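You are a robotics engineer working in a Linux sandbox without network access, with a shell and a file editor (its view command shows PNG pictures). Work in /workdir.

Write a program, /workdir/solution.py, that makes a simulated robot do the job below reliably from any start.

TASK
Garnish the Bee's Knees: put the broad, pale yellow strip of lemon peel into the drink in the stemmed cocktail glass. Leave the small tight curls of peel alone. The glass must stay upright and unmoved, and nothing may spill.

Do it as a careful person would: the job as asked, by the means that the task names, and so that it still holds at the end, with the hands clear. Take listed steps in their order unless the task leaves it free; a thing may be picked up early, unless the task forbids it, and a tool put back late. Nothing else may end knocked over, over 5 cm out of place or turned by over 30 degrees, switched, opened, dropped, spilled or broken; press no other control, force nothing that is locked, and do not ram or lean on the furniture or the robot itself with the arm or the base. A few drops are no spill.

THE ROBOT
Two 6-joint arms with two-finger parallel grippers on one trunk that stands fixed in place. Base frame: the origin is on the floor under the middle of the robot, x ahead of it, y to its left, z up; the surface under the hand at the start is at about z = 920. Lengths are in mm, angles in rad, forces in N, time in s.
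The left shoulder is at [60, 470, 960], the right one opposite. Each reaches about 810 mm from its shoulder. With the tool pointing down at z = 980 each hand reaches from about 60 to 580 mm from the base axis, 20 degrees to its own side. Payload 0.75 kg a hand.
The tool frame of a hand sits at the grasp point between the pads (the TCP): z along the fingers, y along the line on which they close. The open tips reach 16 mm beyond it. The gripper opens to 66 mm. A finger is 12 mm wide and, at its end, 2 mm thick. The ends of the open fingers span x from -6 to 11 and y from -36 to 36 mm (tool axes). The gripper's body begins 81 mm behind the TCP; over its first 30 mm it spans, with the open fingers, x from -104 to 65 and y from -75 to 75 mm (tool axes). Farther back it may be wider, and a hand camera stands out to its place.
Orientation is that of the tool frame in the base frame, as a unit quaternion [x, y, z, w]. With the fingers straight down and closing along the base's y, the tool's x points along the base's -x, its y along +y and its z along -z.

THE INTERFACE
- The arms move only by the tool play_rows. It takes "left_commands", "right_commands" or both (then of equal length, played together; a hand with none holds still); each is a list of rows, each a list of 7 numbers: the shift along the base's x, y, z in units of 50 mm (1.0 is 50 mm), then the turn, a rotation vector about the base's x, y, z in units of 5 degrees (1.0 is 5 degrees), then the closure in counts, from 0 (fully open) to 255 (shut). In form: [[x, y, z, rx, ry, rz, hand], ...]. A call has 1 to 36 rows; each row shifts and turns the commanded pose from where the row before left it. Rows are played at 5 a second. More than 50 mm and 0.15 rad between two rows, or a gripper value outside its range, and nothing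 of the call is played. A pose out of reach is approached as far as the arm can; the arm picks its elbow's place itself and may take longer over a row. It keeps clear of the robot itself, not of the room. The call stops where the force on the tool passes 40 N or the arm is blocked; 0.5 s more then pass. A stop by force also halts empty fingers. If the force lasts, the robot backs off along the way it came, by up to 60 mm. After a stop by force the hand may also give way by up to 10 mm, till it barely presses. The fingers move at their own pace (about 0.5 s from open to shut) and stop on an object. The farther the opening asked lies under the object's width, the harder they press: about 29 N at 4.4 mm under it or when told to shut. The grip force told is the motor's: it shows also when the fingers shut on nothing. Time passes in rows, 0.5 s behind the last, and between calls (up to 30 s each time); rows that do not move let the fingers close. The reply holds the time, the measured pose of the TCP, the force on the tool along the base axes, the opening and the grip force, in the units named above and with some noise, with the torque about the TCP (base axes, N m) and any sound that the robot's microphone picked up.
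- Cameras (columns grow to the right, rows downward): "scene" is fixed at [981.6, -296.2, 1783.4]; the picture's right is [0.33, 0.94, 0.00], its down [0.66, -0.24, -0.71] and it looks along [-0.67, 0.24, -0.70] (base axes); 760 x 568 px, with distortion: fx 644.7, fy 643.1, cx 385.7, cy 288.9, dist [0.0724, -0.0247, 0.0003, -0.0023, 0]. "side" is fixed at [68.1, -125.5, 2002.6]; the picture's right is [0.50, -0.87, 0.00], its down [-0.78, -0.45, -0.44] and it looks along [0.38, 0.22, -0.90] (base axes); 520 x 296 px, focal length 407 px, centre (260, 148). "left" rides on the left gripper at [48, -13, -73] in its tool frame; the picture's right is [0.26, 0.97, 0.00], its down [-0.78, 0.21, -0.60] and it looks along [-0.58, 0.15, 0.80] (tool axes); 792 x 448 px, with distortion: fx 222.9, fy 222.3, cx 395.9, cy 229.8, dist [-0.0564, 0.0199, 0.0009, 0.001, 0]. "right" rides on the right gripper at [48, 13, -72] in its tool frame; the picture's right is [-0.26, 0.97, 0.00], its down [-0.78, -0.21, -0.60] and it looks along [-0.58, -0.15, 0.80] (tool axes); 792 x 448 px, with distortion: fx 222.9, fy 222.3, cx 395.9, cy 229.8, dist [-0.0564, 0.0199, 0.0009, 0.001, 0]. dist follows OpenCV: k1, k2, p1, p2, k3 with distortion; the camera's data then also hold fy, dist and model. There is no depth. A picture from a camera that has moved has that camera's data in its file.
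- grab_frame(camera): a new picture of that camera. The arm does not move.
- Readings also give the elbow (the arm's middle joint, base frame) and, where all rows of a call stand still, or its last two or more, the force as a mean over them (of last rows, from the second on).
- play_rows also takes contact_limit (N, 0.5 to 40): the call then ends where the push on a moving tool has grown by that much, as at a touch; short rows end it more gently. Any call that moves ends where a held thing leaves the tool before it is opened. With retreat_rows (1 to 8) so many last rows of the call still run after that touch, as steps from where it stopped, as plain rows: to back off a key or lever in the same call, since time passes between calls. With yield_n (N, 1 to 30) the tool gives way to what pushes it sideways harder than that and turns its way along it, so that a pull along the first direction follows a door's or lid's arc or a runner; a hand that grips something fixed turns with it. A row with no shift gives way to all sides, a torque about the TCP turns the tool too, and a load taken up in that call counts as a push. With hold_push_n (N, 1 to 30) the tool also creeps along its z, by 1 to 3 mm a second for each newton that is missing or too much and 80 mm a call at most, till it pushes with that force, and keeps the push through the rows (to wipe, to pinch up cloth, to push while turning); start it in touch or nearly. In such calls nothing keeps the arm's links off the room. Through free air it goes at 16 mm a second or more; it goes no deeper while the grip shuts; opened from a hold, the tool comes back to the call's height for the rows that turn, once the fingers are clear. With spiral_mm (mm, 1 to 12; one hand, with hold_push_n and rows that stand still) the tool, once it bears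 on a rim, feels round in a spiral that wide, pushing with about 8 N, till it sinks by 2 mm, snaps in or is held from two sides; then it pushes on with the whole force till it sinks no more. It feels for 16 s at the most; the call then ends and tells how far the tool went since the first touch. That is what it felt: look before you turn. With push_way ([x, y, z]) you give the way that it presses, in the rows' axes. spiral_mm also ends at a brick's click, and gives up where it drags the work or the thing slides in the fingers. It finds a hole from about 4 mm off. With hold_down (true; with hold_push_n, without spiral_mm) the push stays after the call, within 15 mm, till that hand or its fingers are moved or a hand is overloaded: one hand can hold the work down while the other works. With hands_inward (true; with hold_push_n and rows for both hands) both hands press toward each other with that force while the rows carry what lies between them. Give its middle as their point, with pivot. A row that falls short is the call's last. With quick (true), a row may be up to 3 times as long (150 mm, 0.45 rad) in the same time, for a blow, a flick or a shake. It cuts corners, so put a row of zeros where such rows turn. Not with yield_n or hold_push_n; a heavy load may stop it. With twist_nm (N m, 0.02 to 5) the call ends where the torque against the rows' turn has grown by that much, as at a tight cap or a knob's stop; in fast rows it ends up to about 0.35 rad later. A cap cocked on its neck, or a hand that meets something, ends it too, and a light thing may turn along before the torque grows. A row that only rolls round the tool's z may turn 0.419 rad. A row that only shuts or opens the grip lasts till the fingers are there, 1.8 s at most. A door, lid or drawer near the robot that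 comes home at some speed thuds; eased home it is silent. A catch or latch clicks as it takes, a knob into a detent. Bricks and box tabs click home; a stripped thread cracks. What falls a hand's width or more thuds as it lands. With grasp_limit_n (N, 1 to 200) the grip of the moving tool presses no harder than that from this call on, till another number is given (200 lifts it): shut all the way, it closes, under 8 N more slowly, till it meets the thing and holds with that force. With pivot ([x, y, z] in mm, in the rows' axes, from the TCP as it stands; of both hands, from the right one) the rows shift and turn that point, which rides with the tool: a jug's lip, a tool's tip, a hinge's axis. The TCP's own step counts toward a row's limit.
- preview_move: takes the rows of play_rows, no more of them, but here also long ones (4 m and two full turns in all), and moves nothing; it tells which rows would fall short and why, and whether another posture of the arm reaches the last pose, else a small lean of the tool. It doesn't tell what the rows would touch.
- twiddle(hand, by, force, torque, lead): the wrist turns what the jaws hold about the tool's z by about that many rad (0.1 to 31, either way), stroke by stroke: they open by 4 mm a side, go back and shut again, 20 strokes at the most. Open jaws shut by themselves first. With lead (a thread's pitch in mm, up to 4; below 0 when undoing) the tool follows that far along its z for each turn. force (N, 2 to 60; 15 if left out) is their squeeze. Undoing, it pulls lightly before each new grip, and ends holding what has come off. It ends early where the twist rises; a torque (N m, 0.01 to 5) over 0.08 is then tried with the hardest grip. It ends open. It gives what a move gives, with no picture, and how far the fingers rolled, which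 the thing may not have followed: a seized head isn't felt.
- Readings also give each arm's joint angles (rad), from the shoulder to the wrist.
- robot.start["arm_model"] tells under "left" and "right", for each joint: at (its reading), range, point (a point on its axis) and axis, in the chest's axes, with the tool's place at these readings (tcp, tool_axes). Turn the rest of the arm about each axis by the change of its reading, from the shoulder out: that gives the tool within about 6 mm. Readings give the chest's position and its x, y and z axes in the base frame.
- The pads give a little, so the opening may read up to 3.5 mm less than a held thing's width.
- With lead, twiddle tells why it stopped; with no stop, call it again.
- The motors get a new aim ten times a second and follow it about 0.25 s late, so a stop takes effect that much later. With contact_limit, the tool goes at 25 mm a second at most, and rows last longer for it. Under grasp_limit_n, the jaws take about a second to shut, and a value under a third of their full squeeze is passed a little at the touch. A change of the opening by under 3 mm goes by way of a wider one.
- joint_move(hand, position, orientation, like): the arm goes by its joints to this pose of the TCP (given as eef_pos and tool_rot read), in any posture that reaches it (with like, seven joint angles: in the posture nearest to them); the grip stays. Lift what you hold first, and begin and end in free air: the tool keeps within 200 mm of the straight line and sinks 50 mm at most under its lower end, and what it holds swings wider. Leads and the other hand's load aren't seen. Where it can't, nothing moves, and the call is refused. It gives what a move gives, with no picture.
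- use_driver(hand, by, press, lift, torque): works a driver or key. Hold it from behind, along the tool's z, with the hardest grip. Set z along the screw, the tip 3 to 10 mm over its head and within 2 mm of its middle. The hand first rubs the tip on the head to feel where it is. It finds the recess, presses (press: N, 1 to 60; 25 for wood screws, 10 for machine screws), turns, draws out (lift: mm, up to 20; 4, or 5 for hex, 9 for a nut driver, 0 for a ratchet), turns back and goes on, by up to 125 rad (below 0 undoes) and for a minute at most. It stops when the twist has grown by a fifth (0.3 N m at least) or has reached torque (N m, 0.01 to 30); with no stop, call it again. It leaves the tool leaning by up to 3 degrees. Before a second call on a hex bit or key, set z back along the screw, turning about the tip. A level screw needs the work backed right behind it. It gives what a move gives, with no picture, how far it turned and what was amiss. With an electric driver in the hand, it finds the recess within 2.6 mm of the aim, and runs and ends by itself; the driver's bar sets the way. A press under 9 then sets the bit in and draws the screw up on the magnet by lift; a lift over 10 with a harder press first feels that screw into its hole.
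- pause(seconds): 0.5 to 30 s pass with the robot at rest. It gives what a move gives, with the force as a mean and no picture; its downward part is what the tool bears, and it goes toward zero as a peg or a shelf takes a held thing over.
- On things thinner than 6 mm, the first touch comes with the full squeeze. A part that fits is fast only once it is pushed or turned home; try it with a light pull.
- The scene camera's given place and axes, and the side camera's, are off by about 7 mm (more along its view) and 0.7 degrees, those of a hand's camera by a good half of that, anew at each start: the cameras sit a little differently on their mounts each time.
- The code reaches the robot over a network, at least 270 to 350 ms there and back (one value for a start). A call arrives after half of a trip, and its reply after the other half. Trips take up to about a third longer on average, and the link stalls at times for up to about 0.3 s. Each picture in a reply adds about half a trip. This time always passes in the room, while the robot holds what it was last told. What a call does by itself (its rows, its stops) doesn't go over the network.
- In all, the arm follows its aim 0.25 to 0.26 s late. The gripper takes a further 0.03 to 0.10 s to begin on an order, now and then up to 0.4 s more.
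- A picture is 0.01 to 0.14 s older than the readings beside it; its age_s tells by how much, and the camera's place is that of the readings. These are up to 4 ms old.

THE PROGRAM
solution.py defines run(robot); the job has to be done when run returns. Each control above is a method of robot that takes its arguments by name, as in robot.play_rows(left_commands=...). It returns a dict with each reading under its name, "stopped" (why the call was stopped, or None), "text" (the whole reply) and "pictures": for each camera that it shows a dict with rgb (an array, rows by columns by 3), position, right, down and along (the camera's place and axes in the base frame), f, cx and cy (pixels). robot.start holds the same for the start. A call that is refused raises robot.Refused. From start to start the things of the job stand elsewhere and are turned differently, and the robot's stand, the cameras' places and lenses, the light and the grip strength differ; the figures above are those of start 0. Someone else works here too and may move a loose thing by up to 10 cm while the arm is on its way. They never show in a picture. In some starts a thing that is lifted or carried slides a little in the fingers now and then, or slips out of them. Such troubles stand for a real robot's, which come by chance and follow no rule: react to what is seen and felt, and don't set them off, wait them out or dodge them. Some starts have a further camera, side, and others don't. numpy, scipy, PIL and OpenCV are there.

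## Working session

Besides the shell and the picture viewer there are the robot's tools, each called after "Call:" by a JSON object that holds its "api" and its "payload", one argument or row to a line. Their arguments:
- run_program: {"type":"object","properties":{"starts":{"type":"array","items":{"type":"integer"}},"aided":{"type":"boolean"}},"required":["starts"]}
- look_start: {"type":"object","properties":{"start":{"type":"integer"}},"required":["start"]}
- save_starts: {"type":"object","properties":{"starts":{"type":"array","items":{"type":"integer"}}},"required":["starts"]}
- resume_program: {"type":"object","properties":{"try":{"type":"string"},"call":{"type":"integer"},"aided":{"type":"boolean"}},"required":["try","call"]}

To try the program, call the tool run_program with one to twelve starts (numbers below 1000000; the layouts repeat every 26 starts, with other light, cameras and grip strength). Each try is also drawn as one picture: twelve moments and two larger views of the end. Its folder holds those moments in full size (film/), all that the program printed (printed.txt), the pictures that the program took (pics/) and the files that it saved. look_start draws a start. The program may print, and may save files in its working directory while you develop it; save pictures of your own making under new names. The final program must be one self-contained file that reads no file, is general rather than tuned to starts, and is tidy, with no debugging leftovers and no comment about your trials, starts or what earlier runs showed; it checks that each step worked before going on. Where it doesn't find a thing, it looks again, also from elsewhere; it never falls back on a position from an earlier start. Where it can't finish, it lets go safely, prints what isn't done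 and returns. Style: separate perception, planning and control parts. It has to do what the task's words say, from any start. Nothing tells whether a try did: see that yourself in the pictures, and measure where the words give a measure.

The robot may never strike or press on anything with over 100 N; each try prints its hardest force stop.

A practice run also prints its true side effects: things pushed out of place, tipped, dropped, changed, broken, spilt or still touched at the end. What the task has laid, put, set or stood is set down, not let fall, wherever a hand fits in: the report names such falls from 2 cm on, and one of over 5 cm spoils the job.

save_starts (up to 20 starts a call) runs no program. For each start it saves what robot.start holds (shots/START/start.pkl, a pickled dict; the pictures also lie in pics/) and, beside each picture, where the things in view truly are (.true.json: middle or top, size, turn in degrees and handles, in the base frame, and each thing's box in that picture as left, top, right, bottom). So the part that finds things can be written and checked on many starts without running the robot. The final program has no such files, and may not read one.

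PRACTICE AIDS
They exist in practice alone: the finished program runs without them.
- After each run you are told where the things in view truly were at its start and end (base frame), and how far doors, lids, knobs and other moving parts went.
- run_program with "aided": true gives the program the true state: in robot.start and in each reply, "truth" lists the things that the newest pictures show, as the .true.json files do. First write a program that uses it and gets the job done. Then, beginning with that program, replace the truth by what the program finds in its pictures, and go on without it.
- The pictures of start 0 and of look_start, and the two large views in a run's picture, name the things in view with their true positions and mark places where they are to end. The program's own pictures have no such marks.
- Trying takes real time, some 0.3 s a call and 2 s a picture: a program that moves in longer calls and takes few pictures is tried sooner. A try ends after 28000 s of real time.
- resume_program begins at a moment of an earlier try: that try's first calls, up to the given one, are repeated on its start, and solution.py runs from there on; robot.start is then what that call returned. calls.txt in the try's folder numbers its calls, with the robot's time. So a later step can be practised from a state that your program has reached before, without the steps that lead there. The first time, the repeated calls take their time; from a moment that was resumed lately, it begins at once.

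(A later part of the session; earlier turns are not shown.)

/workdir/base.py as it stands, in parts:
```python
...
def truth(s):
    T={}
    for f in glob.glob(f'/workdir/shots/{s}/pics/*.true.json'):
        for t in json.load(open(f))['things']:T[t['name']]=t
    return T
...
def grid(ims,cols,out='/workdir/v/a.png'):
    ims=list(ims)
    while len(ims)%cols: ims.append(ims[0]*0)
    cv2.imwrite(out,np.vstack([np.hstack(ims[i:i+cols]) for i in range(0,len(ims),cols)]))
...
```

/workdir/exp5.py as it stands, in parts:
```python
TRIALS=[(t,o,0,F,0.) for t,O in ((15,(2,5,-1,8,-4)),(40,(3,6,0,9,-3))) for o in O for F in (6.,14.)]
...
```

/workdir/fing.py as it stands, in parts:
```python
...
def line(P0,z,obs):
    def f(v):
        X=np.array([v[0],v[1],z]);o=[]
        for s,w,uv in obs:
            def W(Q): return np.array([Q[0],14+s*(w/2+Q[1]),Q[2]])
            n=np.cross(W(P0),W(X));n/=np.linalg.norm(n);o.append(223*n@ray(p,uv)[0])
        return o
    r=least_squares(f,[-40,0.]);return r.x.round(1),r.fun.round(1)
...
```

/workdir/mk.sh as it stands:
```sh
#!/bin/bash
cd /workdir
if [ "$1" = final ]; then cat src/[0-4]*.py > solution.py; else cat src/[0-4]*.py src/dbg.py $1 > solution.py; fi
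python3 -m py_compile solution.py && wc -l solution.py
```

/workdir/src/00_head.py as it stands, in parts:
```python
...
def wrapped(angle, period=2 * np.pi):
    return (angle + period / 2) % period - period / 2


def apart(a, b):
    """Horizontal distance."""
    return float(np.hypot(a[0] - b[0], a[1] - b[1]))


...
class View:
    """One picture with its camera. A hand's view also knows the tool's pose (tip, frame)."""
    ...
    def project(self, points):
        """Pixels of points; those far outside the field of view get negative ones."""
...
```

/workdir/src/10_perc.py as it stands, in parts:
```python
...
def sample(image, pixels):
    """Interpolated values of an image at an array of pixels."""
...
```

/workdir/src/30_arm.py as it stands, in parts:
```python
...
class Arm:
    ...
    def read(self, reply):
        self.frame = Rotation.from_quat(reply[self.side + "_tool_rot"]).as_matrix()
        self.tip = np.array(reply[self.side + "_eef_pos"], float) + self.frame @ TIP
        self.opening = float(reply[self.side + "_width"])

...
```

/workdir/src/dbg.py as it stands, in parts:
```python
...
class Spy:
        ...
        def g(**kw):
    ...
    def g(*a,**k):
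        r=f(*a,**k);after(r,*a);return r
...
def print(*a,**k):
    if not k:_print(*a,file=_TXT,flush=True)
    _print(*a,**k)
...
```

```bash
cd /workdir && cat src/10_perc.py src/12_glass.py src/14_scene.py
```

```text
# ======================================================================================
# Perception
# ======================================================================================


def sample(image, pixels):
    """Interpolated values of an image at an array of pixels."""
    flat = pixels.reshape(-1, 2).astype(np.float32)
    count = len(flat)
    grid = np.resize(flat, (-(-count // 1024), 1024, 2))
    values = cv2.remap(image, grid, None, cv2.INTER_LINEAR, borderMode=cv2.BORDER_REPLICATE)
    return values.reshape(-1, *image.shape[2:])[:count].reshape(pixels.shape[:-1] + image.shape[2:])


def lattice(centre, spans, step):
    """Points of a regular grid round a centre, as rows."""
    lines = [c + step * np.arange(-(s // step), s // step + 1) for c, s in zip(centre, spans)]
    return np.stack(np.meshgrid(*lines, indexing="ij"), -1).reshape(-1, len(lines))


def normals(pixels, next_pixels):
    along = next_pixels - pixels
    along /= np.maximum(np.linalg.norm(along, axis=-1, keepdims=True), 1e-9)
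    return np.stack([-along[..., 1], along[..., 0]], -1)


def yellowness(rgb):
    return np.minimum(rgb[..., 0], rgb[..., 1]) - rgb[..., 2]


def is_yellow(rgb):
    return (yellowness(rgb) > np.maximum(18.0, 0.11 * rgb.max(axis=-1))) & (rgb[..., 1] > 0.74 * rgb[..., 0])


# ---- The hand camera's seat ----------------------------------------------------------

# Straight edges of a finger as its camera sees them: from, to (tool frame, y from the pad), samples.
FINGER_EDGES = [((9.4, 0.8, 15.4), (16.7, 19.2, -24.0), 14),
                ((9.4, 0.3, 15.6), (-0.3, 0.0, 16.4), 6),
                ((-0.3, 0.0, 16.4), (-14.1, 3.0, -24.0), 14)]


def camera_seat(view, opening):
    """How far a hand's camera sits from its given place (tool axes), from the fingers' outline."""
    def outline(shift):
        edges = np.vstack([np.add(a, np.linspace(0.1 + shift, 0.9 + shift, n)[:, None] * np.subtract(b, a))
                           for a, b, n in FINGER_EDGES]) + [0.0, opening / 2, 0.0]
        return view.tip + (np.vstack([edges, edges * [1, -1, 1]]) - TIP) @ view.frame.T

    points = outline(0.0)
    across = normals(view.project(points), view.project(outline(0.01)))
    seat = np.zeros(3)
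    for blur, span, step in ((2.0, 16.5, 1.5), (1.0, 2.0, 0.4)):
        image = cv2.GaussianBlur(np.sqrt(view.rgb + 4), (0, 0), blur)
        seats = lattice(seat, [span] * 3, step)
        pixels = view.project(points - (seats @ view.frame.T)[:, None])
        edge = np.linalg.norm(sample(image, pixels + blur * across) - sample(image, pixels - blur * across), axis=-1)
        score = np.mean(edge / (edge + 1.2), axis=1)
        seat = seats[score.argmax()]
    return seat


# ---- The strip of peel ---------------------------------------------------------------


@dataclass
class Patch:
    """A yellow patch, measured as if it lay flat at a given height."""

    outline: np.ndarray  # pixels
    centre: np.ndarray
    heading: float  # of its long axis
    spread: np.ndarray
    solidity: float
    depth_of_colour: float  # 0 is white, 1 is pure yellow
    hue: float  # green over red
    backdrop: float  # share of its surroundings that is yellow, or brighter than itself

    def misfit(self, tolerance):
        """How unlike the broad strip it is; about 1 for the strip itself."""
        size = np.sum((np.log(self.spread / STRIP_SPREAD) / tolerance) ** 2)
        return (size + (max(0.95 - self.solidity, 0) / 0.04) ** 2 + (max(0.87 - self.hue, 0) / 0.04) ** 2
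                + (2.0 if self.depth_of_colour > 0.62 else 0.0) + 3.0 * self.backdrop)


def flat_shape(view, outline, z):
    """Centre, heading, spread and solidity of an outline laid on the plane at height z."""
    flat = view.on_plane(outline, z)[:, :2]
    middle = flat.mean(axis=0)
    polygon = (flat - middle).astype(np.float32)
    m = cv2.moments(polygon)
    area = max(m["m00"], 1e-6)
    spread = np.sqrt(np.maximum(np.linalg.eigvalsh([[m["mu20"], m["mu11"]], [m["mu11"], m["mu02"]]]) / area, 1e-6))
    centre = np.array([middle[0] + m["m10"] / area, middle[1] + m["m01"] / area, z])
    heading = 0.5 * np.arctan2(2 * m["mu11"], m["mu20"] - m["mu02"])
    return centre, heading, spread[::-1], area / max(cv2.contourArea(cv2.convexHull(polygon)), 1e-6)


def yellow_patches(view, z):
    """All separate yellow patches that lie wholly in a picture."""
    rgb = cv2.GaussianBlur(view.rgb, (0, 0), 0.6)
    mask, yellow, bright = is_yellow(rgb), yellowness(rgb), rgb.max(axis=2)
    count, labels, stats, _ = cv2.connectedComponentsWithStats(mask.astype(np.uint8), connectivity=4)
    zoom, pad, patches = 3, 6, []
    for label in range(1, count):
        left, top, width, height, area = stats[label]
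        corners = np.array([[left, top], [left + width - 1, top + height - 1]])
        if not 25 <= area <= 12000 or not view.shows(corners).all():
            continue
        x0, y0 = max(left - pad, 0), max(top - pad, 0)
        box = np.s_[y0:top + height + pad, x0:left + width + pad]
        own = (labels[box] == label).astype(np.uint8)
        near = cv2.dilate(own, np.ones((3, 3), np.uint8))
        around = (cv2.dilate(near, np.ones((9, 9), np.uint8)) > 0) & (near == 0)
        strength = np.percentile(yellow[box][own > 0], 65)
        fine = cv2.resize(yellow[box] * near, None, fx=zoom, fy=zoom, interpolation=cv2.INTER_LINEAR)
        contours, _ = cv2.findContours((fine > 0.5 * strength).astype(np.uint8), cv2.RETR_EXTERNAL,
                                       cv2.CHAIN_APPROX_NONE)
        outline = (max(contours, key=len)[:, 0] + 0.5) / zoom - 0.5 + [x0, y0]
        if len(outline) < 12 or view.rays(outline)[:, 2].max() > -0.1:
            continue
        own_brightness = np.median(bright[box][own > 0])
        backdrop = np.mean(mask[box][around] | (rgb[box].min(axis=2)[around] > 0.85 * own_brightness))
        red, green, _ = np.median(rgb[box][own > 0], axis=0)
        patches.append(Patch(outline, *flat_shape(view, outline, z), strength / own_brightness, green / red, backdrop))
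    return patches


def patch_near(view, expected, radius):
    """The patch of about the strip's size that lies where the strip is expected, or None."""
    patches = [patch for patch in yellow_patches(view, expected[2])
               if apart(patch.centre, expected) < radius and 0.45 < np.prod(patch.spread / STRIP_SPREAD) < 2.6]
    return min(patches, key=lambda patch: patch.misfit(0.3) + apart(patch.centre, expected) / 10, default=None)


def triangulate(sightings):
    """The strip's centre and the hand's skew against its readings, from (view, pixel) pairs of one hand.

    Also returns by how far the rays miss that centre at most.
    """
    last_view, last_pixel = sightings[-1]
    doubts = [0.6 + 0.01 * np.linalg.norm(view.tip - last_view.tip) for view, _ in sightings]

    def misses(unknowns):
        views = [(view.skewed(unknowns[3:]), pixel) for view, pixel in sightings]
        return np.array([np.cross(unknowns[:3] - view.origin, view.rays(pixel)[0]) for view, pixel in views])

    def residuals(unknowns):
        return np.r_[(misses(unknowns).T / doubts).ravel(), (unknowns[2] - STRIP_Z) / 7.0, unknowns[3:] / 0.05]

    fit = least_squares(residuals, np.r_[last_view.on_plane(last_pixel, STRIP_Z)[0], 0.0, 0.0, 0.0],
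                        x_scale=[1.0, 1.0, 1.0, 0.01, 0.01, 0.01]).x
    return fit[:3], fit[3:], float(np.linalg.norm(misses(fit), axis=1).max())



def peel_in_fingers(view):
    """Whether yellow shows between the fingertips of a hand's view."""
    points = view.tip + lattice([0.0, 0.0, -3.0], [6.0, 7.0, 3.0], 1.0) @ view.frame.T
    return bool(np.mean(is_yellow(sample(view.rgb, view.project(points)))) > 0.15)


# ---- The glass -----------------------------------------------------------------------

DIRECTIONS = 16
LEAST_RIM_SCORE = 0.36
LEAST_PEEL_AREA = 60.0


@dataclass
class Rim:
    """The rim of the glass as one picture shows it."""

    centre: np.ndarray
    slope: np.ndarray  # of its plane along x and y; only an error of the camera's pose makes one
    score: float

    @property
    def pose(self):
        return np.r_[self.centre, self.slope][None]


def shifted(image, offset):
    matrix = np.float32([[1, 0, offset[0]], [0, 1, offset[1]]])
    return cv2.warpAffine(image, matrix, image.shape[1::-1], flags=cv2.INTER_LINEAR | cv2.WARP_INVERSE_MAP,
                          borderMode=cv2.BORDER_REPLICATE)


def line_and_edge_maps(view, reach):
    """For each direction, how much each pixel looks like a thin line and like an edge (0 to 1)."""
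    grey = np.log(view.rgb.mean(axis=2) + 12)
    lines, edges = [], []
    for angle in np.arange(DIRECTIONS) * np.pi / DIRECTIONS:
        along, across = reach * level(angle), reach * level(angle + np.pi / 2)
        middle = sum(shifted(grey, k * along) for k in range(-2, 3)) / 5
        a, b = shifted(middle, across), shifted(middle, -across)
        lines.append(np.maximum(np.minimum(a, b) - middle, 0.5 * (middle - np.maximum(a, b))).clip(0))
        edges.append(np.maximum(np.abs(shifted(middle, across / 2) - shifted(middle, -across / 2)), lines[-1]))

    def sharpened(maps, half):
        maps = np.array(maps)
        maps *= (maps / (maps.max(axis=0) + 1e-4)) ** 2
        return maps / (maps + half)

    return sharpened(lines, 0.06), sharpened(edges, 0.1)


def ring_pixels(view, poses, radius, drop, count):
    """Pixels of rings about the glass's axis, for poses given as rows of centre and slope."""
    angles = np.arange(count) * 2 * np.pi / count
    spokes = radius * np.c_[np.cos(angles), np.sin(angles)]
    flat = (poses[:, :2] + drop * poses[:, 3:])[:, None] + spokes
    return view.project(np.dstack([flat, poses[:, 2:3] - drop + poses[:, 3:] @ spokes.T]))


def ring_response(view, maps, pixels):
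    """Mean of directed maps along closed rings of pixels."""
    tangent = np.roll(pixels, 1, axis=1) - np.roll(pixels, -1, axis=1)
    direction = np.round(np.arctan2(tangent[..., 1], tangent[..., 0]) * DIRECTIONS / np.pi) % DIRECTIONS
    stacked = np.dstack([pixels[..., 0], pixels[..., 1] + direction * maps.shape[1]])
    return np.mean(sample(maps.reshape(-1, maps.shape[2]), stacked) * view.shows(pixels), axis=1)


def climb(score, start, spread):
    """The nearby peak of a function of rows of parameters, by the cross-entropy method."""
    random, covariance = np.random.default_rng(0), np.diag(np.square(spread))
    for _ in range(12):
        trials = random.multivariate_normal(start, covariance, 200)
        best = trials[np.argsort(score(trials))[-25:]]
        start, covariance = best.mean(axis=0), 0.3 * covariance + 0.9 * np.cov(best.T)
    return start, float(score(start[None])[0])


def opacity(view, pose):
    """How much brighter a ring is inside than outside: a white dish is, clear glass is not."""
    grey = np.log(view.rgb.mean(axis=2) + 12)
    inside = sample(grey, np.hstack([ring_pixels(view, pose, r, 0.0, 24) for r in (20.0, 33.0)]))
    outside = sample(grey, ring_pixels(view, pose, RIM_RADIUS + 12, 0.0, 48))
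    return float(np.clip(np.percentile(inside, 35) - np.percentile(outside, 65) - 0.2, 0.0, 0.4))


def find_rims(view, guess, spans, depth_doubt, slope_doubt, seeds):
    """Rings that look like the rim with the drink under it, within spans of a guess; the best first.

    seeds tells how many fits to start at the likeliest place, at the next likeliest, and so on.
    """
    step, scale = 3.0, view.pixels_per_mm(guess)
    places = lattice(guess[:2], spans, step)
    places = places[view.shows(view.project(np.c_[places, np.full(len(places), guess[2])]))]
    if not len(places):
        return []
    lines, edges = line_and_edge_maps(view, max(1.4, 2.0 * scale))
    lines = 0.7 * lines + 0.3 * edges
    slack = np.ones((2 * int(np.ceil(0.5 * step * scale)) + 1,) * 2, np.uint8)
    loose = np.array([cv2.blur(cv2.dilate(layer, slack), slack.shape) for layer in lines])

    def contrast(poses, maps, count):
        return (ring_response(view, maps, ring_pixels(view, poses, RIM_RADIUS, 0.0, count))
                - 0.5 * ring_response(view, maps, ring_pixels(view, poses, RIM_RADIUS + 8, -2.0, count // 2)))

    def score(poses):
        drink = ring_response(view, edges, ring_pixels(view, poses, DRINK_RADIUS, DRINK_BELOW_RIM, 64))
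        doubt = ((poses[:, 2] - guess[2]) / depth_doubt) ** 2 + np.sum((poses[:, 3:] / slope_doubt) ** 2, axis=1)
        return contrast(poses, lines, 96) + 0.45 * drink - 0.01 * doubt

    away = level(np.arctan2(*(guess - view.origin)[1::-1]))[:2]
    layers = [np.c_[places, np.tile([z, *(slope * away)], (len(places), 1))]
              for z in lattice([guess[2]], [1.8 * depth_doubt], 6.0)[:, 0]
              for slope in lattice([0.0], [1.6 * slope_doubt], 0.06)[:, 0]]
    poses, rough = np.vstack(layers), np.concatenate([contrast(layer, loose, 32) for layer in layers])
    rims = []
    for count in seeds:
        near = np.linalg.norm(poses[:, :2] - poses[rough.argmax(), :2], axis=1) < 35
        local, rough = np.where(near, rough, -1), np.where(near, -1, rough)
        for _ in range(count):
            seed = poses[local.argmax()]
            local[np.linalg.norm(poses[:, :3] - seed[:3], axis=1) < 6] = -1
            pose, value = climb(score, seed, [2.0, 2.0, 2.0] + [0.4 * slope_doubt] * 2)
            rims.append(Rim(pose[:3], pose[3:], value - opacity(view, pose[None])))
    return sorted(rims, key=lambda rim: -rim.score)


def agreed_rim(rims, earlier_rims):
    """The fit in the newest picture that the fits in earlier pictures bear out best."""
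    def support(rim, others):
        return max(other.score - np.clip(0.012 * (np.linalg.norm(other.centre - rim.centre) - 4), 0.0, 0.12)
                   for other in others)

    return max(rims, key=lambda rim: rim.score + sum(support(rim, others) for others in earlier_rims))


def peel_in_drink(view, rim):
    """Area of yellow that shows through the surface of the drink, in square mm."""
    points = lattice(rim.centre[:2], [DRINK_RADIUS] * 2, 1.0)
    points = points[np.linalg.norm(points - rim.centre[:2], axis=1) < DRINK_RADIUS - 4]
    pixels = view.project(np.c_[points, rim.centre[2] - DRINK_BELOW_RIM + (points - rim.centre[:2]) @ rim.slope])
    return float(np.sum(is_yellow(sample(view.rgb, pixels)) & view.shows(pixels)))


# ---- The whole counter ---------------------------------------------------------------

WORK_CENTRE, WORK_SPANS = np.array([520.0, 0.0]), np.array([290.0, 620.0])


@dataclass
class Find:
    """A place where the strip or the rim of the glass may be."""

    place: np.ndarray
    merit: float
    heading: float = 0.0


def strip_finds(view):
    tolerance = 0.13 if view.tip is None else 0.2
    return [Find(patch.centre, 10.0 - patch.misfit(tolerance), patch.heading)
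            for patch in yellow_patches(view, STRIP_Z)
            if patch.misfit(tolerance) < 10.0 and np.all(np.abs(patch.centre[:2] - WORK_CENTRE) < WORK_SPANS)]


def glass_finds(view):
    if view.tip is None:
        rims = find_rims(view, np.r_[WORK_CENTRE, RIM_Z], WORK_SPANS, 7.0, 0.01, (2, 2, 2, 2))
    else:
        rims = find_rims(view, np.array([WORK_CENTRE[0], view.tip[1], RIM_Z]), (220.0, 260.0), 6.0, 0.05, (3, 3, 3))
    finds = []
    for rim in rims:
        place = view.on_plane(view.project(rim.centre[None]), RIM_Z)[0]
        if rim.score > 0.35 and all(apart(place, find.place) > 40 for find in finds):
            finds.append(Find(place, rim.score - 0.3))
    return finds


def likeliest(finds_of_views, refuted):
    """The find that the views bear out best together, or None. Places that a closer look refuted count less."""
    finds = list(itertools.chain(*finds_of_views))
    pooled = []
    for find in finds:
        group = [other for other in finds if apart(other.place, find.place) < 45]
        merits = np.array([other.merit for other in group])
        heading = np.angle(merits @ np.exp([2j * other.heading for other in group])) / 2
        discount = 0.4 ** sum(apart(find.place, place) < 45 for place in refuted)
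        pooled.append(Find(np.average([other.place for other in group], 0, merits), merits.sum() * discount, heading))
    return max(pooled, key=lambda find: find.merit, default=None)


def has_moved(place, finds_before, finds_now):
    """Whether no fixed camera shows a thing at its place any more, and one shows it somewhere new."""
    elsewhere = False
    for before, now in zip(finds_before, finds_now):
        for old in (find for find in before if apart(find.place, place) < 45):
            if any(apart(find.place, old.place) < 9 for find in now):
                return False
            elsewhere |= any(find.merit > 0.5 * old.merit and apart(find.place, old.place) < 140
                             and all(apart(find.place, other.place) >= 9 for other in before) for find in now)
    return elsewhere


class Clutter:
    """How high things may stand on the counter: the space that no fixed camera sees as bare."""

    STEP, LAYER, LAYERS = 10.0, 15.0, 21

    def __init__(self, views, strip, glass):
        self.corner = WORK_CENTRE - WORK_SPANS
        shape = (2 * WORK_SPANS // self.STEP + 1).astype(int)
        places = lattice(WORK_CENTRE, WORK_SPANS, self.STEP)
        solid = np.ones((self.LAYERS, len(places)), bool)
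        points = np.array([np.c_[places, np.full(len(places), COUNTER_Z + (k + 0.5) * self.LAYER)]
                           for k in range(self.LAYERS)])
        for view in views:
            pixels = view.project(points)
            solid &= (sample(self.busy(view, strip, glass), pixels) > 0) | ~view.shows(pixels)
        self.heights = (COUNTER_Z + self.LAYER * np.cumprod(solid, axis=0).sum(axis=0)).reshape(shape)

    @staticmethod
    def busy(view, strip, glass):
        """Mask of all that has sharp edges, but for the strip and the glass."""
        scale = view.pixels_per_mm(np.r_[WORK_CENTRE, COUNTER_Z])
        image = cv2.GaussianBlur(np.log(view.rgb + 25), (0, 0), 0.8)
        mask = (np.hypot(cv2.Sobel(image, -1, 1, 0), cv2.Sobel(image, -1, 0, 1)).max(axis=2) > 0.6).astype(np.uint8)
        for patch in yellow_patches(view, STRIP_Z):
            if strip and apart(patch.centre, strip.place) < 35:
                cv2.polylines(mask, [patch.outline.round().astype(np.int32)], True, 0, 9)
        if glass:
            pose = np.r_[glass.place, 0.0, 0.0][None]
            rings = np.vstack([ring_pixels(view, pose, radius + 14, drop, 24)[0] for radius, drop in
                               ((RIM_RADIUS, 0.0), (RIM_RADIUS, 25.0), (FOOT_RADIUS, GLASS_HEIGHT))])
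            if rings.min() > -99:
                cv2.fillConvexPoly(mask, cv2.convexHull(rings.round().astype(np.int32)), 0)

        def disc(radius):
            return cv2.getStructuringElement(cv2.MORPH_ELLIPSE, (2 * round(radius * scale) + 1,) * 2)

        return cv2.dilate(cv2.morphologyEx(mask, cv2.MORPH_CLOSE, disc(22)), disc(6))

    def height_at(self, points):
        cells = np.round((points[..., :2] - self.corner) / self.STEP).astype(int)
        inside = np.all((cells >= 0) & (cells < self.heights.shape), axis=-1)
        cells[~inside] = 0
        return np.where(inside, self.heights[cells[..., 0], cells[..., 1]], COUNTER_Z)


@dataclass
class Scene:
    """What is known of the counter; strip and glass are None where they weren't found."""

    strip: Find
    glass: Find
    clutter: Clutter
    strip_finds: list  # of each view, the fixed ones first
    glass_finds: list
```

```bash
cd /workdir && cat exp5.py && cat t7.py && cat sd.sh sl.py base.py && ls runs
```

```text
TRIALS=[(t,o,0,F,0.) for t,O in ((15,(2,5,-1,8,-4)),(40,(3,6,0,9,-3))) for o in O for F in (6.,14.)]
def _run(robot):
    arm=Arm(robot,'left');off=np.zeros(3);HOME=np.array([410.,200,924])
    tr=lambda:np.array(robot.truth['twist']['centre'],float)
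    hd=0.;last=None;skew=np.zeros(3)
    global D
    DD=D;D=lambda *a:None
    for tilt,o,end,force,stop in TRIALS:
      try:
        if tr()[0]>560 or tr()[1]>330 or tr()[1]<40: DD('out of area');break
        hd=np.radians(robot.truth['twist']['yaw'])+end*np.pi/2;hd=-.4+wrapped(hd+.4,np.pi) if last is None or abs(wrapped(hd-g.heading,np.pi))>.3 else g.heading
        g=Grasp('left',hd,np.radians(tilt),STRIP_LENGTH if end else STRIP_WIDTH)
        arm.open_to(g.opening);c=tr()+off;c[2]=924+off[2]
        if last!=(tilt,end):
            S=[];skew=np.zeros(3);arm.move(np.r_[arm.tip[:2],max(arm.tip[2],1000)],arm.frame)
            for st in range(3):
                arm.move(*g.path(c)[st]);v=arm.look();p=patch_near(v.skewed(skew),c,70);S.append((v,v.skewed(skew).project(p.centre[None])));c,skew,_=triangulate(S)
            last=(tilt,end);DD('skew',_dg(skew))
        fr=lambda:Rotation.from_rotvec(-skew).as_matrix()@g.frame
        arm.move(g.path(c)[2][0]-14*UP,fr());p=patch_near(arm.look().skewed(skew),c,60);c=p.centre;LOG[-1].update(tag='hover',skew=skew,tilt=tilt,hd=hd)
        hd=hd+wrapped(p.heading+end*np.pi/2-hd,np.pi);g.heading=hd;off=c-tr()
        t=g.path(c)[-1][0]+o*level(hd);arm.settle(t+14*UP,fr(),tolerance=1.5);arm.touch_down(t,fr())
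        c[2]=arm.tip[2]-g.tip_height+STRIP_RISE;off[2]=c[2]-924
        v=arm.look();LOG[-1].update(tag='down',skew=skew,tilt=tilt,hd=hd);p=patch_near(v.skewed(skew),c,30);m=turn('z',-hd)@(p.centre-arm.tip);T0=tr();n=robot.n;z0=arm.tip[2]
        arm.closure=SHUT*(1-stop/66);arm.play([],still_rows=4,grasp_limit_n=force);W=[arm.opening]
        while arm.opening>g.span+1 and len(W)<10: arm.nudge(2.);W.append(arm.opening)
        T1=tr();w3=w4=-1;down=arm.tip;ok=False
        if arm.opening>stop+1:
            try:
                arm.move(down+14*UP,fr(),CREEP);w3=arm.opening;arm.look();LOG[-1].update(tag='up')
                if arm.opening>10:
                    g.heading=-.3 if not end else g.heading;down=g.path(HOME+off)[-1][0]
                    arm.move(down+30*UP+[0,40,0],fr()@turn('z',.3));arm.move(down+14*UP,fr());arm.look();LOG[-1].update(tag='wait');w4=arm.opening;ok=w4>10
                    arm.move(down,fr(),CREEP)
            except Setback: pass
        arm.open_to(g.opening);arm.move(np.r_[arm.tip[:2],down[2]+28],fr(),SLOW)
        DD(n,'t',tilt,'o',o,'F',force,'meas',m[:2],'W',np.array(W),np.array([w3,w4]),'OK' if ok else 'FAIL','shut move',(turn('z',-hd)@(T1-T0)).round(),'' if ok else (turn('z',-hd)@(tr()-T0)).round())
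      except Setback as e: DD('setback',e)
from base import *
import os
def scene_of(s,cams=('scene','side')):
    f=f'/tmp/scene{s}_{len(cams)}.pkl'
    P=pickle.load(open(f'shots/{s}/start.pkl','rb'))['pictures'];V=[View(P[c]) for c in cams]
    if os.path.exists(f): GF=[[Find(*x) for x in g] for g in pickle.load(open(f,'rb'))]
    else: GF=[glass_finds(v) for v in V];pickle.dump([[(x.place,x.merit) for x in g] for g in GF],open(f,'wb'))
    SF=[strip_finds(v) for v in V];st=likeliest(SF,[])
    return Scene(st,likeliest(GF,[]),Clutter(V,st,likeliest(GF,[])),SF,GF)
d=lambda x:int(round(np.degrees(x)))
def gs(g,c,sc):
    if g is None:return '-'
    p=g.path(c);b=arm_balls(g.side,p,g.opening)
    return f'{g.side[0]} h{d(g.heading)} t{d(g.tilt)} w{g.span:.0f} c{g.cost:.1f} st{stretch(g.side,*p[-1]):.0f} gl{glass_clearance(*b,sc.glass.place):.0f} cl{clutter_cost(*b,sc.clutter):.1f}'
if __name__=='__main__':
 for cams in(('scene','side'),('scene',)):
  for s in range(13):
    sc=scene_of(s,cams);t0=time.time();g=plan_pick(sc);srv=plan_server(g,sc);v=plan_serving(srv,sc.glass.place,g.span,sc);rp=v.release_pose(sc.glass.place,g.span)
    o=f'{s} {gs(g,sc.strip.place,sc)} | {srv[0]} h{d(v.heading-bearing(srv,sc.glass.place))} t{d(v.tilt)} c{v.cost:.1f} st{stretch(srv,*rp):.0f} dz{rp[0][2]-RIM_Z:.0f}'
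    if srv!=g.side:
        spot,lo=plan_relay(g,srv,sc);o+=f' | relay {spot[:2]} {gs(lo,spot,sc)}'
    print(o,round(time.time()-t0,1))
#!/bin/bash
# compact debug view
grep -v -E "^  mv|^  nudge" runs/$1/dbg.txt | sed -E 's/ +/ /g; s/\[ /[/g; s/\. / /g; s/stopped in row/row/; s/; the commanded pose is now the measured one//' | cut -c1-150
import sys,pickle,cv2,numpy as np
# sl.py cols scale x0 x1 y0 y1 run:tag,tag ...
cols,sc=int(sys.argv[1]),float(sys.argv[2]);x0,x1,y0,y1=map(int,sys.argv[3:7]);ims=[]
for a in sys.argv[7:]:
    r,tags=a.split(':')
    for e in pickle.load(open(f'runs/{r}/log.pkl','rb')):
        if (e['tag'] in tags.split(',') or str(e['n']) in tags.split(',') or tags=='*') and e['cam'] in('left','right'):
            im=cv2.resize(e['pic']['rgb'][y0:y1,x0:x1,::-1],None,fx=sc,fy=sc,interpolation=cv2.INTER_CUBIC if sc>1 else cv2.INTER_AREA)
            cv2.putText(im,f"{r} {e['n']} {e['tag']}",(4,14),0,.45,(0,255,0),1);ims.append(im)
while len(ims)%cols: ims.append(ims[0]*0)
cv2.imwrite('v/a.png',np.vstack([np.hstack(ims[i:i+cols]) for i in range(0,len(ims),cols)]))
import pickle,glob,json,time,sys
exec(''.join(open(f).read() for f in sorted(glob.glob('/workdir/src/[012]*.py'))))
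def truth(s):
    T={}
    for f in glob.glob(f'/workdir/shots/{s}/pics/*.true.json'):
        for t in json.load(open(f))['things']:T[t['name']]=t
    return T
def hv(e):
    v=View(e['pic'],e['tip'],e['frame']);v.origin=v.origin+e['frame']@e['seat'];return v
def circ(c,r,z,n=60):
    a=np.linspace(0,2*np.pi,n,endpoint=False);return np.c_[c[0]+r*np.cos(a),c[1]+r*np.sin(a),np.full(n,z)]
def grid(ims,cols,out='/workdir/v/a.png'):
    ims=list(ims)
    while len(ims)%cols: ims.append(ims[0]*0)
    cv2.imwrite(out,np.vstack([np.hstack(ims[i:i+cols]) for i in range(0,len(ims),cols)]))
def crop(v,c,w,h,sc,marks=(),text='',gamma=.8):
    im=cv2.getRectSubPix(v.rgb,(w,h),(float(c[0]),float(c[1])))[:,:,::-1]
    im=(cv2.resize(im,None,fx=sc,fy=sc,interpolation=cv2.INTER_CUBIC).clip(0,255)/255)**gamma*255;im=np.ascontiguousarray(im.astype(np.uint8))
    for P,col in marks:
        for u in (np.asarray(P)-c+[(w-1)/2+.5,(h-1)/2+.5])*sc-.5:
            if abs(u).max()<5000: cv2.circle(im,(int(round(u[0])),int(round(u[1]))),1 if sc>1.9 else 0,col,-1)
    cv2.putText(im,text,(3,12),0,.42,(0,255,0),1);return im
002_start0
003_start0
003_start1
004_start1
005_start3
006_start12
006_start2
006_start4
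006_start5
006_start8
006_start9
007_start0
008_start6
008_start8
009_start12
010_start3
```

View /workdir/start0/pics/000_scene.png

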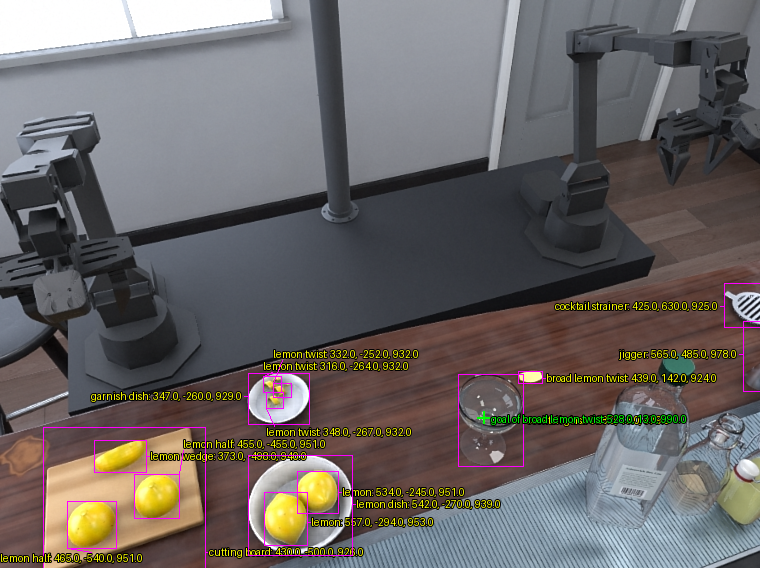

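```bash
cd /workdir && python3 t7.py 2>&1 | head -30; cat runs/010_start3/dbg.txt | cut -c1-170 | grep -v "^ " | head -40; python3 - <<'E'
from base import *
for s in range(13):
    T=truth(s);a=T['broad lemon twist'];g=T['cocktail glass']
    print(s,np.round(a['centre']),a.get('yaw'),a.get('size'),np.round(g.get('centre',g.get('top'))),round(apart(a['centre'],g.get('centre',g.get('top')))))
E
```

```text
0 l h-100 t20 w22 c0.7 st499 gl60 cl0.0 | l h0 t45 c0.4 st558 dz-4 0.5
1 l h-79 t20 w22 c0.7 st497 gl50 cl0.2 | l h0 t45 c0.4 st565 dz-4 0.4
2 l h-31 t40 w37 c11.8 st533 gl262 cl3.0 | r h0 t45 c0.6 st566 dz-4 | relay [420.  30.] l h-81 t40 w37 c0.9 st478 gl236 cl0.0 2.2
3 r h90 t40 w37 c4.4 st571 gl166 cl1.9 | r h0 t40 c0.2 st552 dz-4 0.4
4 r h24 t45 w22 c5.5 st583 gl94 cl2.8 | r h0 t38 c0.1 st549 dz-4 0.4
5 l h-43 t20 w22 c0.0 st460 gl50 cl0.0 | l h0 t28 c0.0 st508 dz-4 0.5
6 l h-99 t35 w22 c0.6 st431 gl33 cl0.0 | l h0 t28 c0.0 st518 dz-4 0.4
7 l h31 t30 w22 c0.9 st450 gl28 cl0.0 | l h0 t32 c0.0 st541 dz-4 0.4
8 r h38 t45 w37 c3.8 st575 gl198 cl0.0 | r h0 t48 c1.0 st572 dz-3 0.4
9 l h-9 t30 w37 c2.6 st488 gl111 cl0.0 | l h0 t53 c1.0 st569 dz-1 0.4
10 l h-66 t30 w22 c1.1 st438 gl25 cl0.2 | l h0 t28 c0.0 st510 dz-4 0.4
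11 l h-85 t30 w22 c0.2 st418 gl40 cl0.0 | l h0 t30 c0.0 st543 dz-4 0.5
12 l h54 t20 w22 c6.5 st457 gl246 cl0.0 | r h-15 t50 c1.0 st565 dz-4 | relay [390.  30.] l h-113 t20 w22 c0.4 st545 gl88 cl0.0 1.6
0 l h-99 t10 w22 c1.8 st512 gl46 cl0.7 | l h0 t42 c0.5 st565 dz-4 0.5
1 l h-79 t20 w22 c2.2 st499 gl52 cl1.6 | l h0 t45 c0.4 st566 dz-4 0.4
2 l h-31 t40 w37 c12.0 st537 gl265 cl3.2 | r h0 t45 c0.6 st568 dz-4 | relay [450.   0.] l h-50 t40 w37 c5.0 st497 gl206 cl0.0 2.2
3 r h100 t45 w37 c8.6 st569 gl133 cl4.5 | r h0 t40 c0.2 st554 dz-4 0.4
4 r h35 t45 w22 c7.6 st578 gl83 cl5.0 | r h0 t38 c0.3 st548 dz-4 0.4
5 l h-43 t20 w22 c0.9 st459 gl47 cl0.7 | l h0 t32 c0.2 st485 dz-4 0.5
6 l h-110 t30 w22 c2.4 st453 gl27 cl0.8 | l h0 t30 c0.0 st505 dz-4 0.4
7 l h21 t20 w22 c0.9 st454 gl31 cl0.0 | l h0 t32 c0.0 st546 dz-4 0.4
8 r h37 t45 w37 c3.7 st568 gl202 cl0.0 | r h0 t50 c1.4 st557 dz-2 0.4
9 l h-8 t30 w37 c2.8 st488 gl110 cl0.2 | l h0 t53 c1.0 st568 dz-1 0.3
10 l h-56 t20 w22 c10.4 st460 gl15 cl4.7 | l h0 t28 c0.0 st509 dz-4 0.4
11 l h-84 t20 w22 c0.3 st445 gl29 cl0.0 | l h0 t30 c0.0 st543 dz-4 0.5
12 l h52 t20 w22 c8.8 st454 gl248 cl0.0 | r h15 t50 c3.3 st565 dz-4 | relay [420.  30.] l h9 t20 w22 c0.7 st563 gl84 cl0.0 1.5
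skew [-0.1  2.  -0.2]
19 t 15 o 2 F 6.0 meas [-3.9 -0.3] W [38.2 28.6 21.4] [21.4 21.4] OK shut move [-0.  2.  0.] 
43 t 15 o 2 F 14.0 meas [-3.8 -1.6] W [20.6] [20.6 20.6] OK shut move [-1.  3.  0.] 
65 t 15 o 5 F 6.0 meas [-6.3 -1.2] W [21.6] [21.4 21.4] OK shut move [0. 5. 0.] 
87 t 15 o 5 F 14.0 meas [-5.3  0. ] W [20.9] [20.9 20.9] OK shut move [-0.  4.  0.] 
110 t 15 o -1 F 6.0 meas [-2.3  0.2] W [21.6] [21.6 21.6] OK shut move [0. 2. 0.] 
132 t 15 o -1 F 14.0 meas [ 1.1 -1.7] W [20.9] [20.6 20.6] OK shut move [-0.  4.  0.] 
153 t 15 o 8 F 6.0 meas [-10.1  -0.8] W [21.1] [20.9 20.9] OK shut move [-1.  4.  0.] 
175 t 15 o 8 F 14.0 meas [-9.6 -0.2] W [20.2] [20.2 20.2] OK shut move [-1.  5.  0.] 
197 t 15 o -4 F 6.0 meas [ 4.4 -3.3] W [19.2] [ 0. -1.] FAIL shut move [2. 1. 1.] [ 1. -2.  0.]
213 t 15 o -4 F 14.0 meas [ 1.7 -0.8] W [20.9] [20.6 20.6] OK shut move [-0.  4.  0.] 
skew [0.2 2.3 0.1]
243 t 40 o 3 F 6.0 meas [-9.8 -0.7] W [20.4] [20.2 20.2] OK shut move [-2.  3.  0.] 
264 t 40 o 3 F 14.0 meas [-7.3 -0.1] W [20.9] [20.4 20.4] OK shut move [0. 4. 0.] 
288 t 40 o 6 F 6.0 meas [-10.7   0.5] W [19.7] [19.4 19.4] OK shut move [-3.  1.  0.] 
311 t 40 o 6 F 14.0 meas [-9.6 -1.2] W [20.2] [19.9 19.9] OK shut move [-0.  1.  0.] 
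333 t 40 o 0 F 6.0 meas [-5.2 -0.8] W [21.6] [21.4 21.4] OK shut move [-0.  5.  0.] 
354 t 40 o 0 F 14.0 meas [-4.7 -0.4] W [20.9] [20.6 20.6] OK shut move [0. 2. 0.] 
375 t 40 o 9 F 6.0 meas [-14.2  -0.3] W [13.4] [ 0. -1.] FAIL shut move [-10.   3.   0.] [-11.   3.   0.]
391 t 40 o 9 F 14.0 meas [-14.4  -1.1] W [0.] [-1 -1] FAIL shut move [-11.   3.   0.] [-11.   3.   0.]
405 t 40 o -3 F 6.0 meas [ 0.1 -0.6] W [21.6] [21.4 21.4] OK shut move [0. 2. 0.] 
426 t 40 o -3 F 14.0 meas [-3.1 -1.3] W [20.9] [20.6 20.6] OK shut move [1. 0. 0.] 
0 [439. 142. 924.] -101.0 [30.0, 22.0, 27.0] [528.  13. 979.] 157
1 [471. 139. 924.] -79.0 [30.0, 22.0, 27.0] [518. -14. 979.] 160
2 [633. 182. 924.] 48.0 [30.0, 22.0, 27.0] [ 651. -162.  979.] 344
3 [334. 151. 924.] 180.0 [30.0, 22.0, 27.0] [ 573. -114.  979.] 357
4 [588.  -2. 924.] -158.0 [30.0, 22.0, 27.0] [ 624. -233.  979.] 234
5 [356.  64. 924.] 136.0 [30.0, 22.0, 27.0] [490. 160. 979.] 165
6 [415. 218. 924.] 81.0 [30.0, 22.0, 27.0] [467. 132. 979.] 100
7 [415. 199. 924.] 31.0 [30.0, 22.0, 27.0] [498.  91. 979.] 136
8 [447. 115. 924.] 129.0 [30.0, 22.0, 27.0] [ 650. -129.  979.] 317
9 [563. 223. 924.] 79.0 [30.0, 22.0, 27.0] [571.   3. 979.] 220
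10 [485. 204. 924.] -66.0 [30.0, 22.0, 27.0] [456. 107. 979.] 101
11 [378. 124. 924.] -84.0 [30.0, 22.0, 27.0] [477.  68. 979.] 114
12 [480. 328. 924.] -127.0 [30.0, 22.0, 27.0] [594. -48. 979.] 393
```

```bash
cd /workdir && python3 - <<'E'
s=open('exp5.py').read()
s=s.replace("TRIALS=[(t,o,0,F,0.) for t,O in ((15,(2,5,-1,8,-4)),(40,(3,6,0,9,-3))) for o in O for F in (6.,14.)]",
"TRIALS=[(t,o,1,12.,0.,sl) for t,O in ((20,((2,0),(4,0),(0,0),(6,0),(-2,0),(2,10),(2,-10))),(40,((1,0),(3,0),(-1,0),(5,0),(-3,0),(1,10),(1,-10),(1,0)))) for o,sl in O]+[(t,o,0,12.,0.,sl) for t,o in ((20,2),(40,1)) for sl in (20,-20,30,-30)]")
s=s.replace("for tilt,o,end,force,stop in TRIALS","for tilt,o,end,force,stop,sl in TRIALS")
s=s.replace("hd=hd+wrapped(p.heading+end*np.pi/2-hd,np.pi);g.heading=hd","hd=hd+wrapped(p.heading+end*np.pi/2-hd,np.pi)+np.radians(sl);g.heading=hd")
s=s.replace("g.heading=-.3 if not end else g.heading","g.heading=-.3 if not end else -1.2")
s=s.replace("DD(n,'t',tilt,'o',o,'F',force,","DD(n,'e',end,'t',tilt,'o',o,'sl',sl,")
s=s.replace("hd=-.4+wrapped(hd+.4,np.pi) if","hd=-.8+wrapped(hd+.8,np.pi) if")
open('exp6.py','w').write(s)
E
./mk.sh exp6.py
```

```text
1273 solution.py
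```

Call:
{"api": "run_program", "payload": {
  "starts": [3],
  "aided": true
}}

```text
start 3: the program ran to its end; ended at 743 s after 532 calls; force stops 0; side effects: none; picture: runs/011_start3/film.png
truly, at the start (base frame, mm): broad lemon twist middle [334.0, 151.0, 924.0], turned 180.0 degrees; cocktail glass middle [573.0, -114.0, 979.0], turned 133.0 degrees; lemon wedge middle [373.0, -498.0, 940.0]; lemon half middle [455.0, -455.0, 951.0], turned -90.0 degrees; cutting board middle [430.0, -500.0, 926.0], turned -90.0 degrees; lemon half middle [465.0, -540.0, 951.0], turned -50.0 degrees; cocktail strainer middle [425.0, 630.0, 925.0], turned 110.0 degrees; lemon twist middle [401.0, -264.0, 932.0], turned -79.0 degrees; jigger middle [565.0, 485.0, 978.0], turned -90.0 degrees; lemon twist middle [433.0, -267.0, 932.0], turned -90.0 degrees; lemon twist middle [417.0, -252.0, 932.0], turned -89.0 degrees; garnish dish middle [432.0, -260.0, 929.0], turned -90.0 degrees; coaster middle [360.0, -780.0, 923.0], turned -85.0 degrees; shaker lid middle [705.0, 465.0, 1097.0], turned -90.0 degrees; small funnel middle [565.0, -710.0, 964.0], turned -90.0 degrees; empty swing-top bottle stopper middle [705.0, -595.0, 1113.0], turned to -0.0 degrees (shut 0.0, open 180.0)
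truly, at the end (base frame, mm): broad lemon twist middle [406.0, 199.0, 924.0], turned 174.0 degrees; cocktail glass middle [573.0, -114.0, 979.0], turned 133.0 degrees; lemon wedge middle [373.0, -498.0, 940.0]; lemon half middle [455.0, -455.0, 951.0], turned -90.0 degrees; cutting board middle [430.0, -500.0, 926.0], turned -90.0 degrees; lemon half middle [465.0, -540.0, 951.0], turned -50.0 degrees; gin bottle middle [670.0, 145.0, 1072.0], turned -120.0 degrees; honey syrup bottle middle [698.0, 242.0, 1014.0], turned -103.0 degrees; honey syrup bottle lever middle [691.0, 253.0, 1072.0], turned to 25.0 degrees (shut 0.0, open 135.0); lemon twist middle [401.0, -264.0, 932.0], turned -79.0 degrees; jigger middle [565.0, 485.0, 978.0], turned -90.0 degrees; lemon twist middle [433.0, -267.0, 932.0], turned -90.0 degrees; lemon twist middle [417.0, -252.0, 932.0], turned -89.0 degrees; garnish dish middle [432.0, -260.0, 929.0], turned -90.0 degrees; lemon juice bottle middle [730.0, 306.0, 1014.0], turned -80.0 degrees; gin bottle cap middle [670.0, 145.0, 1218.0], turned -120.0 degrees
truly, parts that move: empty swing-top bottle stopper turns from 0 (shut) to 180 (open) degrees: -0 at the start, -0 to -0 on the way, -0 at the end; lemon juice bottle lever turns from 0 (shut) to 135 (open) degrees: 24.3 at the start, 24.3 to 24.3 on the way, 24.3 at the end; lemon juice bottle bail turns from 0 (shut) to 170 (open) degrees: 168.1 at the start, 168.1 to 168.1 on the way, 168.1 at the end; lemon juice bottle stopper turns from 0 (shut) to 180 (open) degrees: -157.3 at the start, -157.3 to -157.3 on the way, -157.3 at the end; empty swing-top bottle bail turns from 0 (shut) to 170 (open) degrees: -0 at the start, -0 to -0 on the way, -0 at the end; honey syrup bottle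 stopper turns from 0 (shut) to 180 (open) degrees: -63.8 at the start, -63.8 to -63.8 on the way, -63.8 at the end; honey syrup bottle bail turns from 0 (shut) to 170 (open) degrees: 160.2 at the start, 160.2 to 160.2 on the way, 160.2 at the end; honey syrup bottle lever turns from 0 (shut) to 135 (open) degrees: 25 at the start, 25 to 25 on the way, 25 at the end
```

```bash
cd /workdir && cat runs/011_start3/dbg.txt | cut -c1-170 | sed -E 's/ +/ /g'
```

```text
skew [-1.7 1.6 -0.6]
20 e 1 t 20 o 2 sl 0 meas [-3.9 -1.1] W [37.] [36.7 36.7] OK shut move [-0. 2. 0.] 
41 e 1 t 20 o 4 sl 0 meas [-6.4 -0.8] W [37.] [37. 37.] OK shut move [-1. 1. 0.] 
63 e 1 t 20 o 0 sl 0 meas [-2.1 0. ] W [37.] [37. 37.] OK shut move [ 1. -0. 0.] 
85 e 1 t 20 o 6 sl 0 meas [-8.4 0.1] W [36.5] [36.2 36.2] OK shut move [ 0. -2. 0.] 
107 e 1 t 20 o -2 sl 0 meas [-0.1 0.1] W [37.] [37. 37.] OK shut move [ 1. -1. 0.] 
128 e 1 t 20 o 2 sl 10 meas [-4.9 -1.4] W [37.7] [37.7 37.7] OK shut move [-0. 1. 0.] 
150 e 1 t 20 o 2 sl -10 meas [-4.9 -0.9] W [37.4] [37.4 37.2] OK shut move [1. 1. 0.] 
skew [-2.7 0.5 -0.4]
181 e 1 t 40 o 1 sl 0 meas [-5.9 -1.2] W [37.] [37. 37.] OK shut move [-0. 1. 0.] 
203 e 1 t 40 o 3 sl 0 meas [-7.4 -1.8] W [36.7] [36.7 36.7] OK shut move [-1. 3. 0.] 
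227 e 1 t 40 o -1 sl 0 meas [-5.1 -2.6] W [36.7] [36.7 36.7] OK shut move [-1. 6. 0.] 
251 e 1 t 40 o 5 sl 0 meas [-9.8 -2.5] W [36.] [36. 36.] OK shut move [-1. 4. 0.] 
271 e 1 t 40 o -3 sl 0 meas [-3.8 -0.7] W [36.7] [36.7 36.7] OK shut move [-1. 3. 0.] 
292 e 1 t 40 o 1 sl 10 meas [-5.4 -1.2] W [37.7] [37.4 37.4] OK shut move [0. 2. 0.] 
314 e 1 t 40 o 1 sl -10 meas [-7.6 -2.3] W [37.7] [37.4 37.4] OK shut move [0. 4. 0.] 
334 e 1 t 40 o 1 sl 0 meas [-10.6 -0.5] W [36.5] [36.5 36.5] OK shut move [-0. 1. 0.] 
skew [-0.4 1.9 0.3]
364 e 0 t 20 o 2 sl 20 meas [-6. 0.9] W [20.9] [20.9 20.9] OK shut move [ 4. -1. 0.] 
386 e 0 t 20 o 2 sl -20 meas [-3.4 -0.4] W [20.9] [20.9 20.9] OK shut move [1. 2. 0.] 
409 e 0 t 20 o 2 sl 30 meas [-5.3 1.2] W [20.9] [20.9 20.9] OK shut move [3. 0. 0.] 
433 e 0 t 20 o 2 sl -30 meas [-5.2 1. ] W [19.4] [-1 -1] FAIL shut move [ 6. -1. 1.] [ 6. -4. 0.]
skew [-1.5 1.2 -1.1]
457 e 0 t 40 o 1 sl 20 meas [-7.9 -1.6] W [21.6] [21.4 21.4] OK shut move [-0. -1. 0.] 
479 e 0 t 40 o 1 sl -20 meas [-10.7 2.8] W [19.9] [19.9 19.7] OK shut move [-2. -4. 0.] 
500 e 0 t 40 o 1 sl 30 meas [-7.8 2.1] W [20.6] [20.6 20.6] OK shut move [ 1. -4. 0.] 
521 e 0 t 40 o 1 sl -30 meas [-6.6 2. ] W [20.9] [20.9 20.9] OK shut move [-2. -6. 0.] 
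```

```bash
cd /workdir && python3 - <<'E'
from base import *
ims=[]
for s in range(13):
    T=truth(s)
    print(s,{k.split()[0]+k.split()[-1][:3]:tuple(int(x) for x in T[k]['centre'][:2]) for k in('cutting board','gin bottle','jigger','garnish dish','lemon dish','honey syrup bottle') if k in T})
    P=pickle.load(open(f'shots/{s}/start.pkl','rb'))['pictures'];v=View(P['scene'])
    X,Y=np.meshgrid(np.arange(200,850,2.2),np.arange(700,-700,-2.2)[::-1],indexing='ij')
    im=sample(v.rgb,v.project(np.dstack([X,Y,np.full_like(X,920)])))[:,:,::-1].astype(np.uint8).copy()
    for x in(300,400,500,600,700): cv2.line(im,(0,int((x-200)/2.2)),(im.shape[1],int((x-200)/2.2)),(0,255,0),1)
    cv2.putText(im,str(s),(3,14),0,.5,(0,255,255),1)
    if s in(0,2,3,4,8,9,12,10):ims.append(im)
grid(ims,2)
E
```

```text
0 {'cuttingboa': (430, -500), 'jiggerjig': (565, 485), 'garnishdis': (347, -260), 'lemondis': (542, -270)}
1 {'cuttingboa': (480, -500), 'jiggerjig': (615, 485), 'garnishdis': (425, -148)}
2 {'cuttingboa': (480, -600), 'jiggerjig': (615, 385), 'garnishdis': (601, -360)}
3 {'cuttingboa': (430, -500), 'jiggerjig': (565, 485), 'garnishdis': (432, -260)}
4 {'cuttingboa': (430, -750), 'jiggerjig': (565, 235), 'garnishdis': (566, -510)}
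5 {'cuttingboa': (430, -450), 'jiggerjig': (565, 535), 'garnishdis': (311, -210), 'lemondis': (506, -220)}
6 {'cuttingboa': (480, -450), 'garnishdis': (358, -210), 'lemondis': (553, -220)}
7 {'cuttingboa': (480, -450)}
8 {'cuttingboa': (430, -550), 'jiggerjig': (565, 435), 'garnishdis': (564, -310)}
9 {'cuttingboa': (430, -400), 'ginbot': (670, 245)}
10 {'cuttingboa': (480, -450), 'garnishdis': (386, -210), 'lemondis': (581, -220)}
11 {'cuttingboa': (430, -450), 'jiggerjig': (565, 535), 'garnishdis': (302, -210), 'lemondis': (497, -220)}
12 {'cuttingboa': (430, -450), 'garnishdis': (434, -210)}
```

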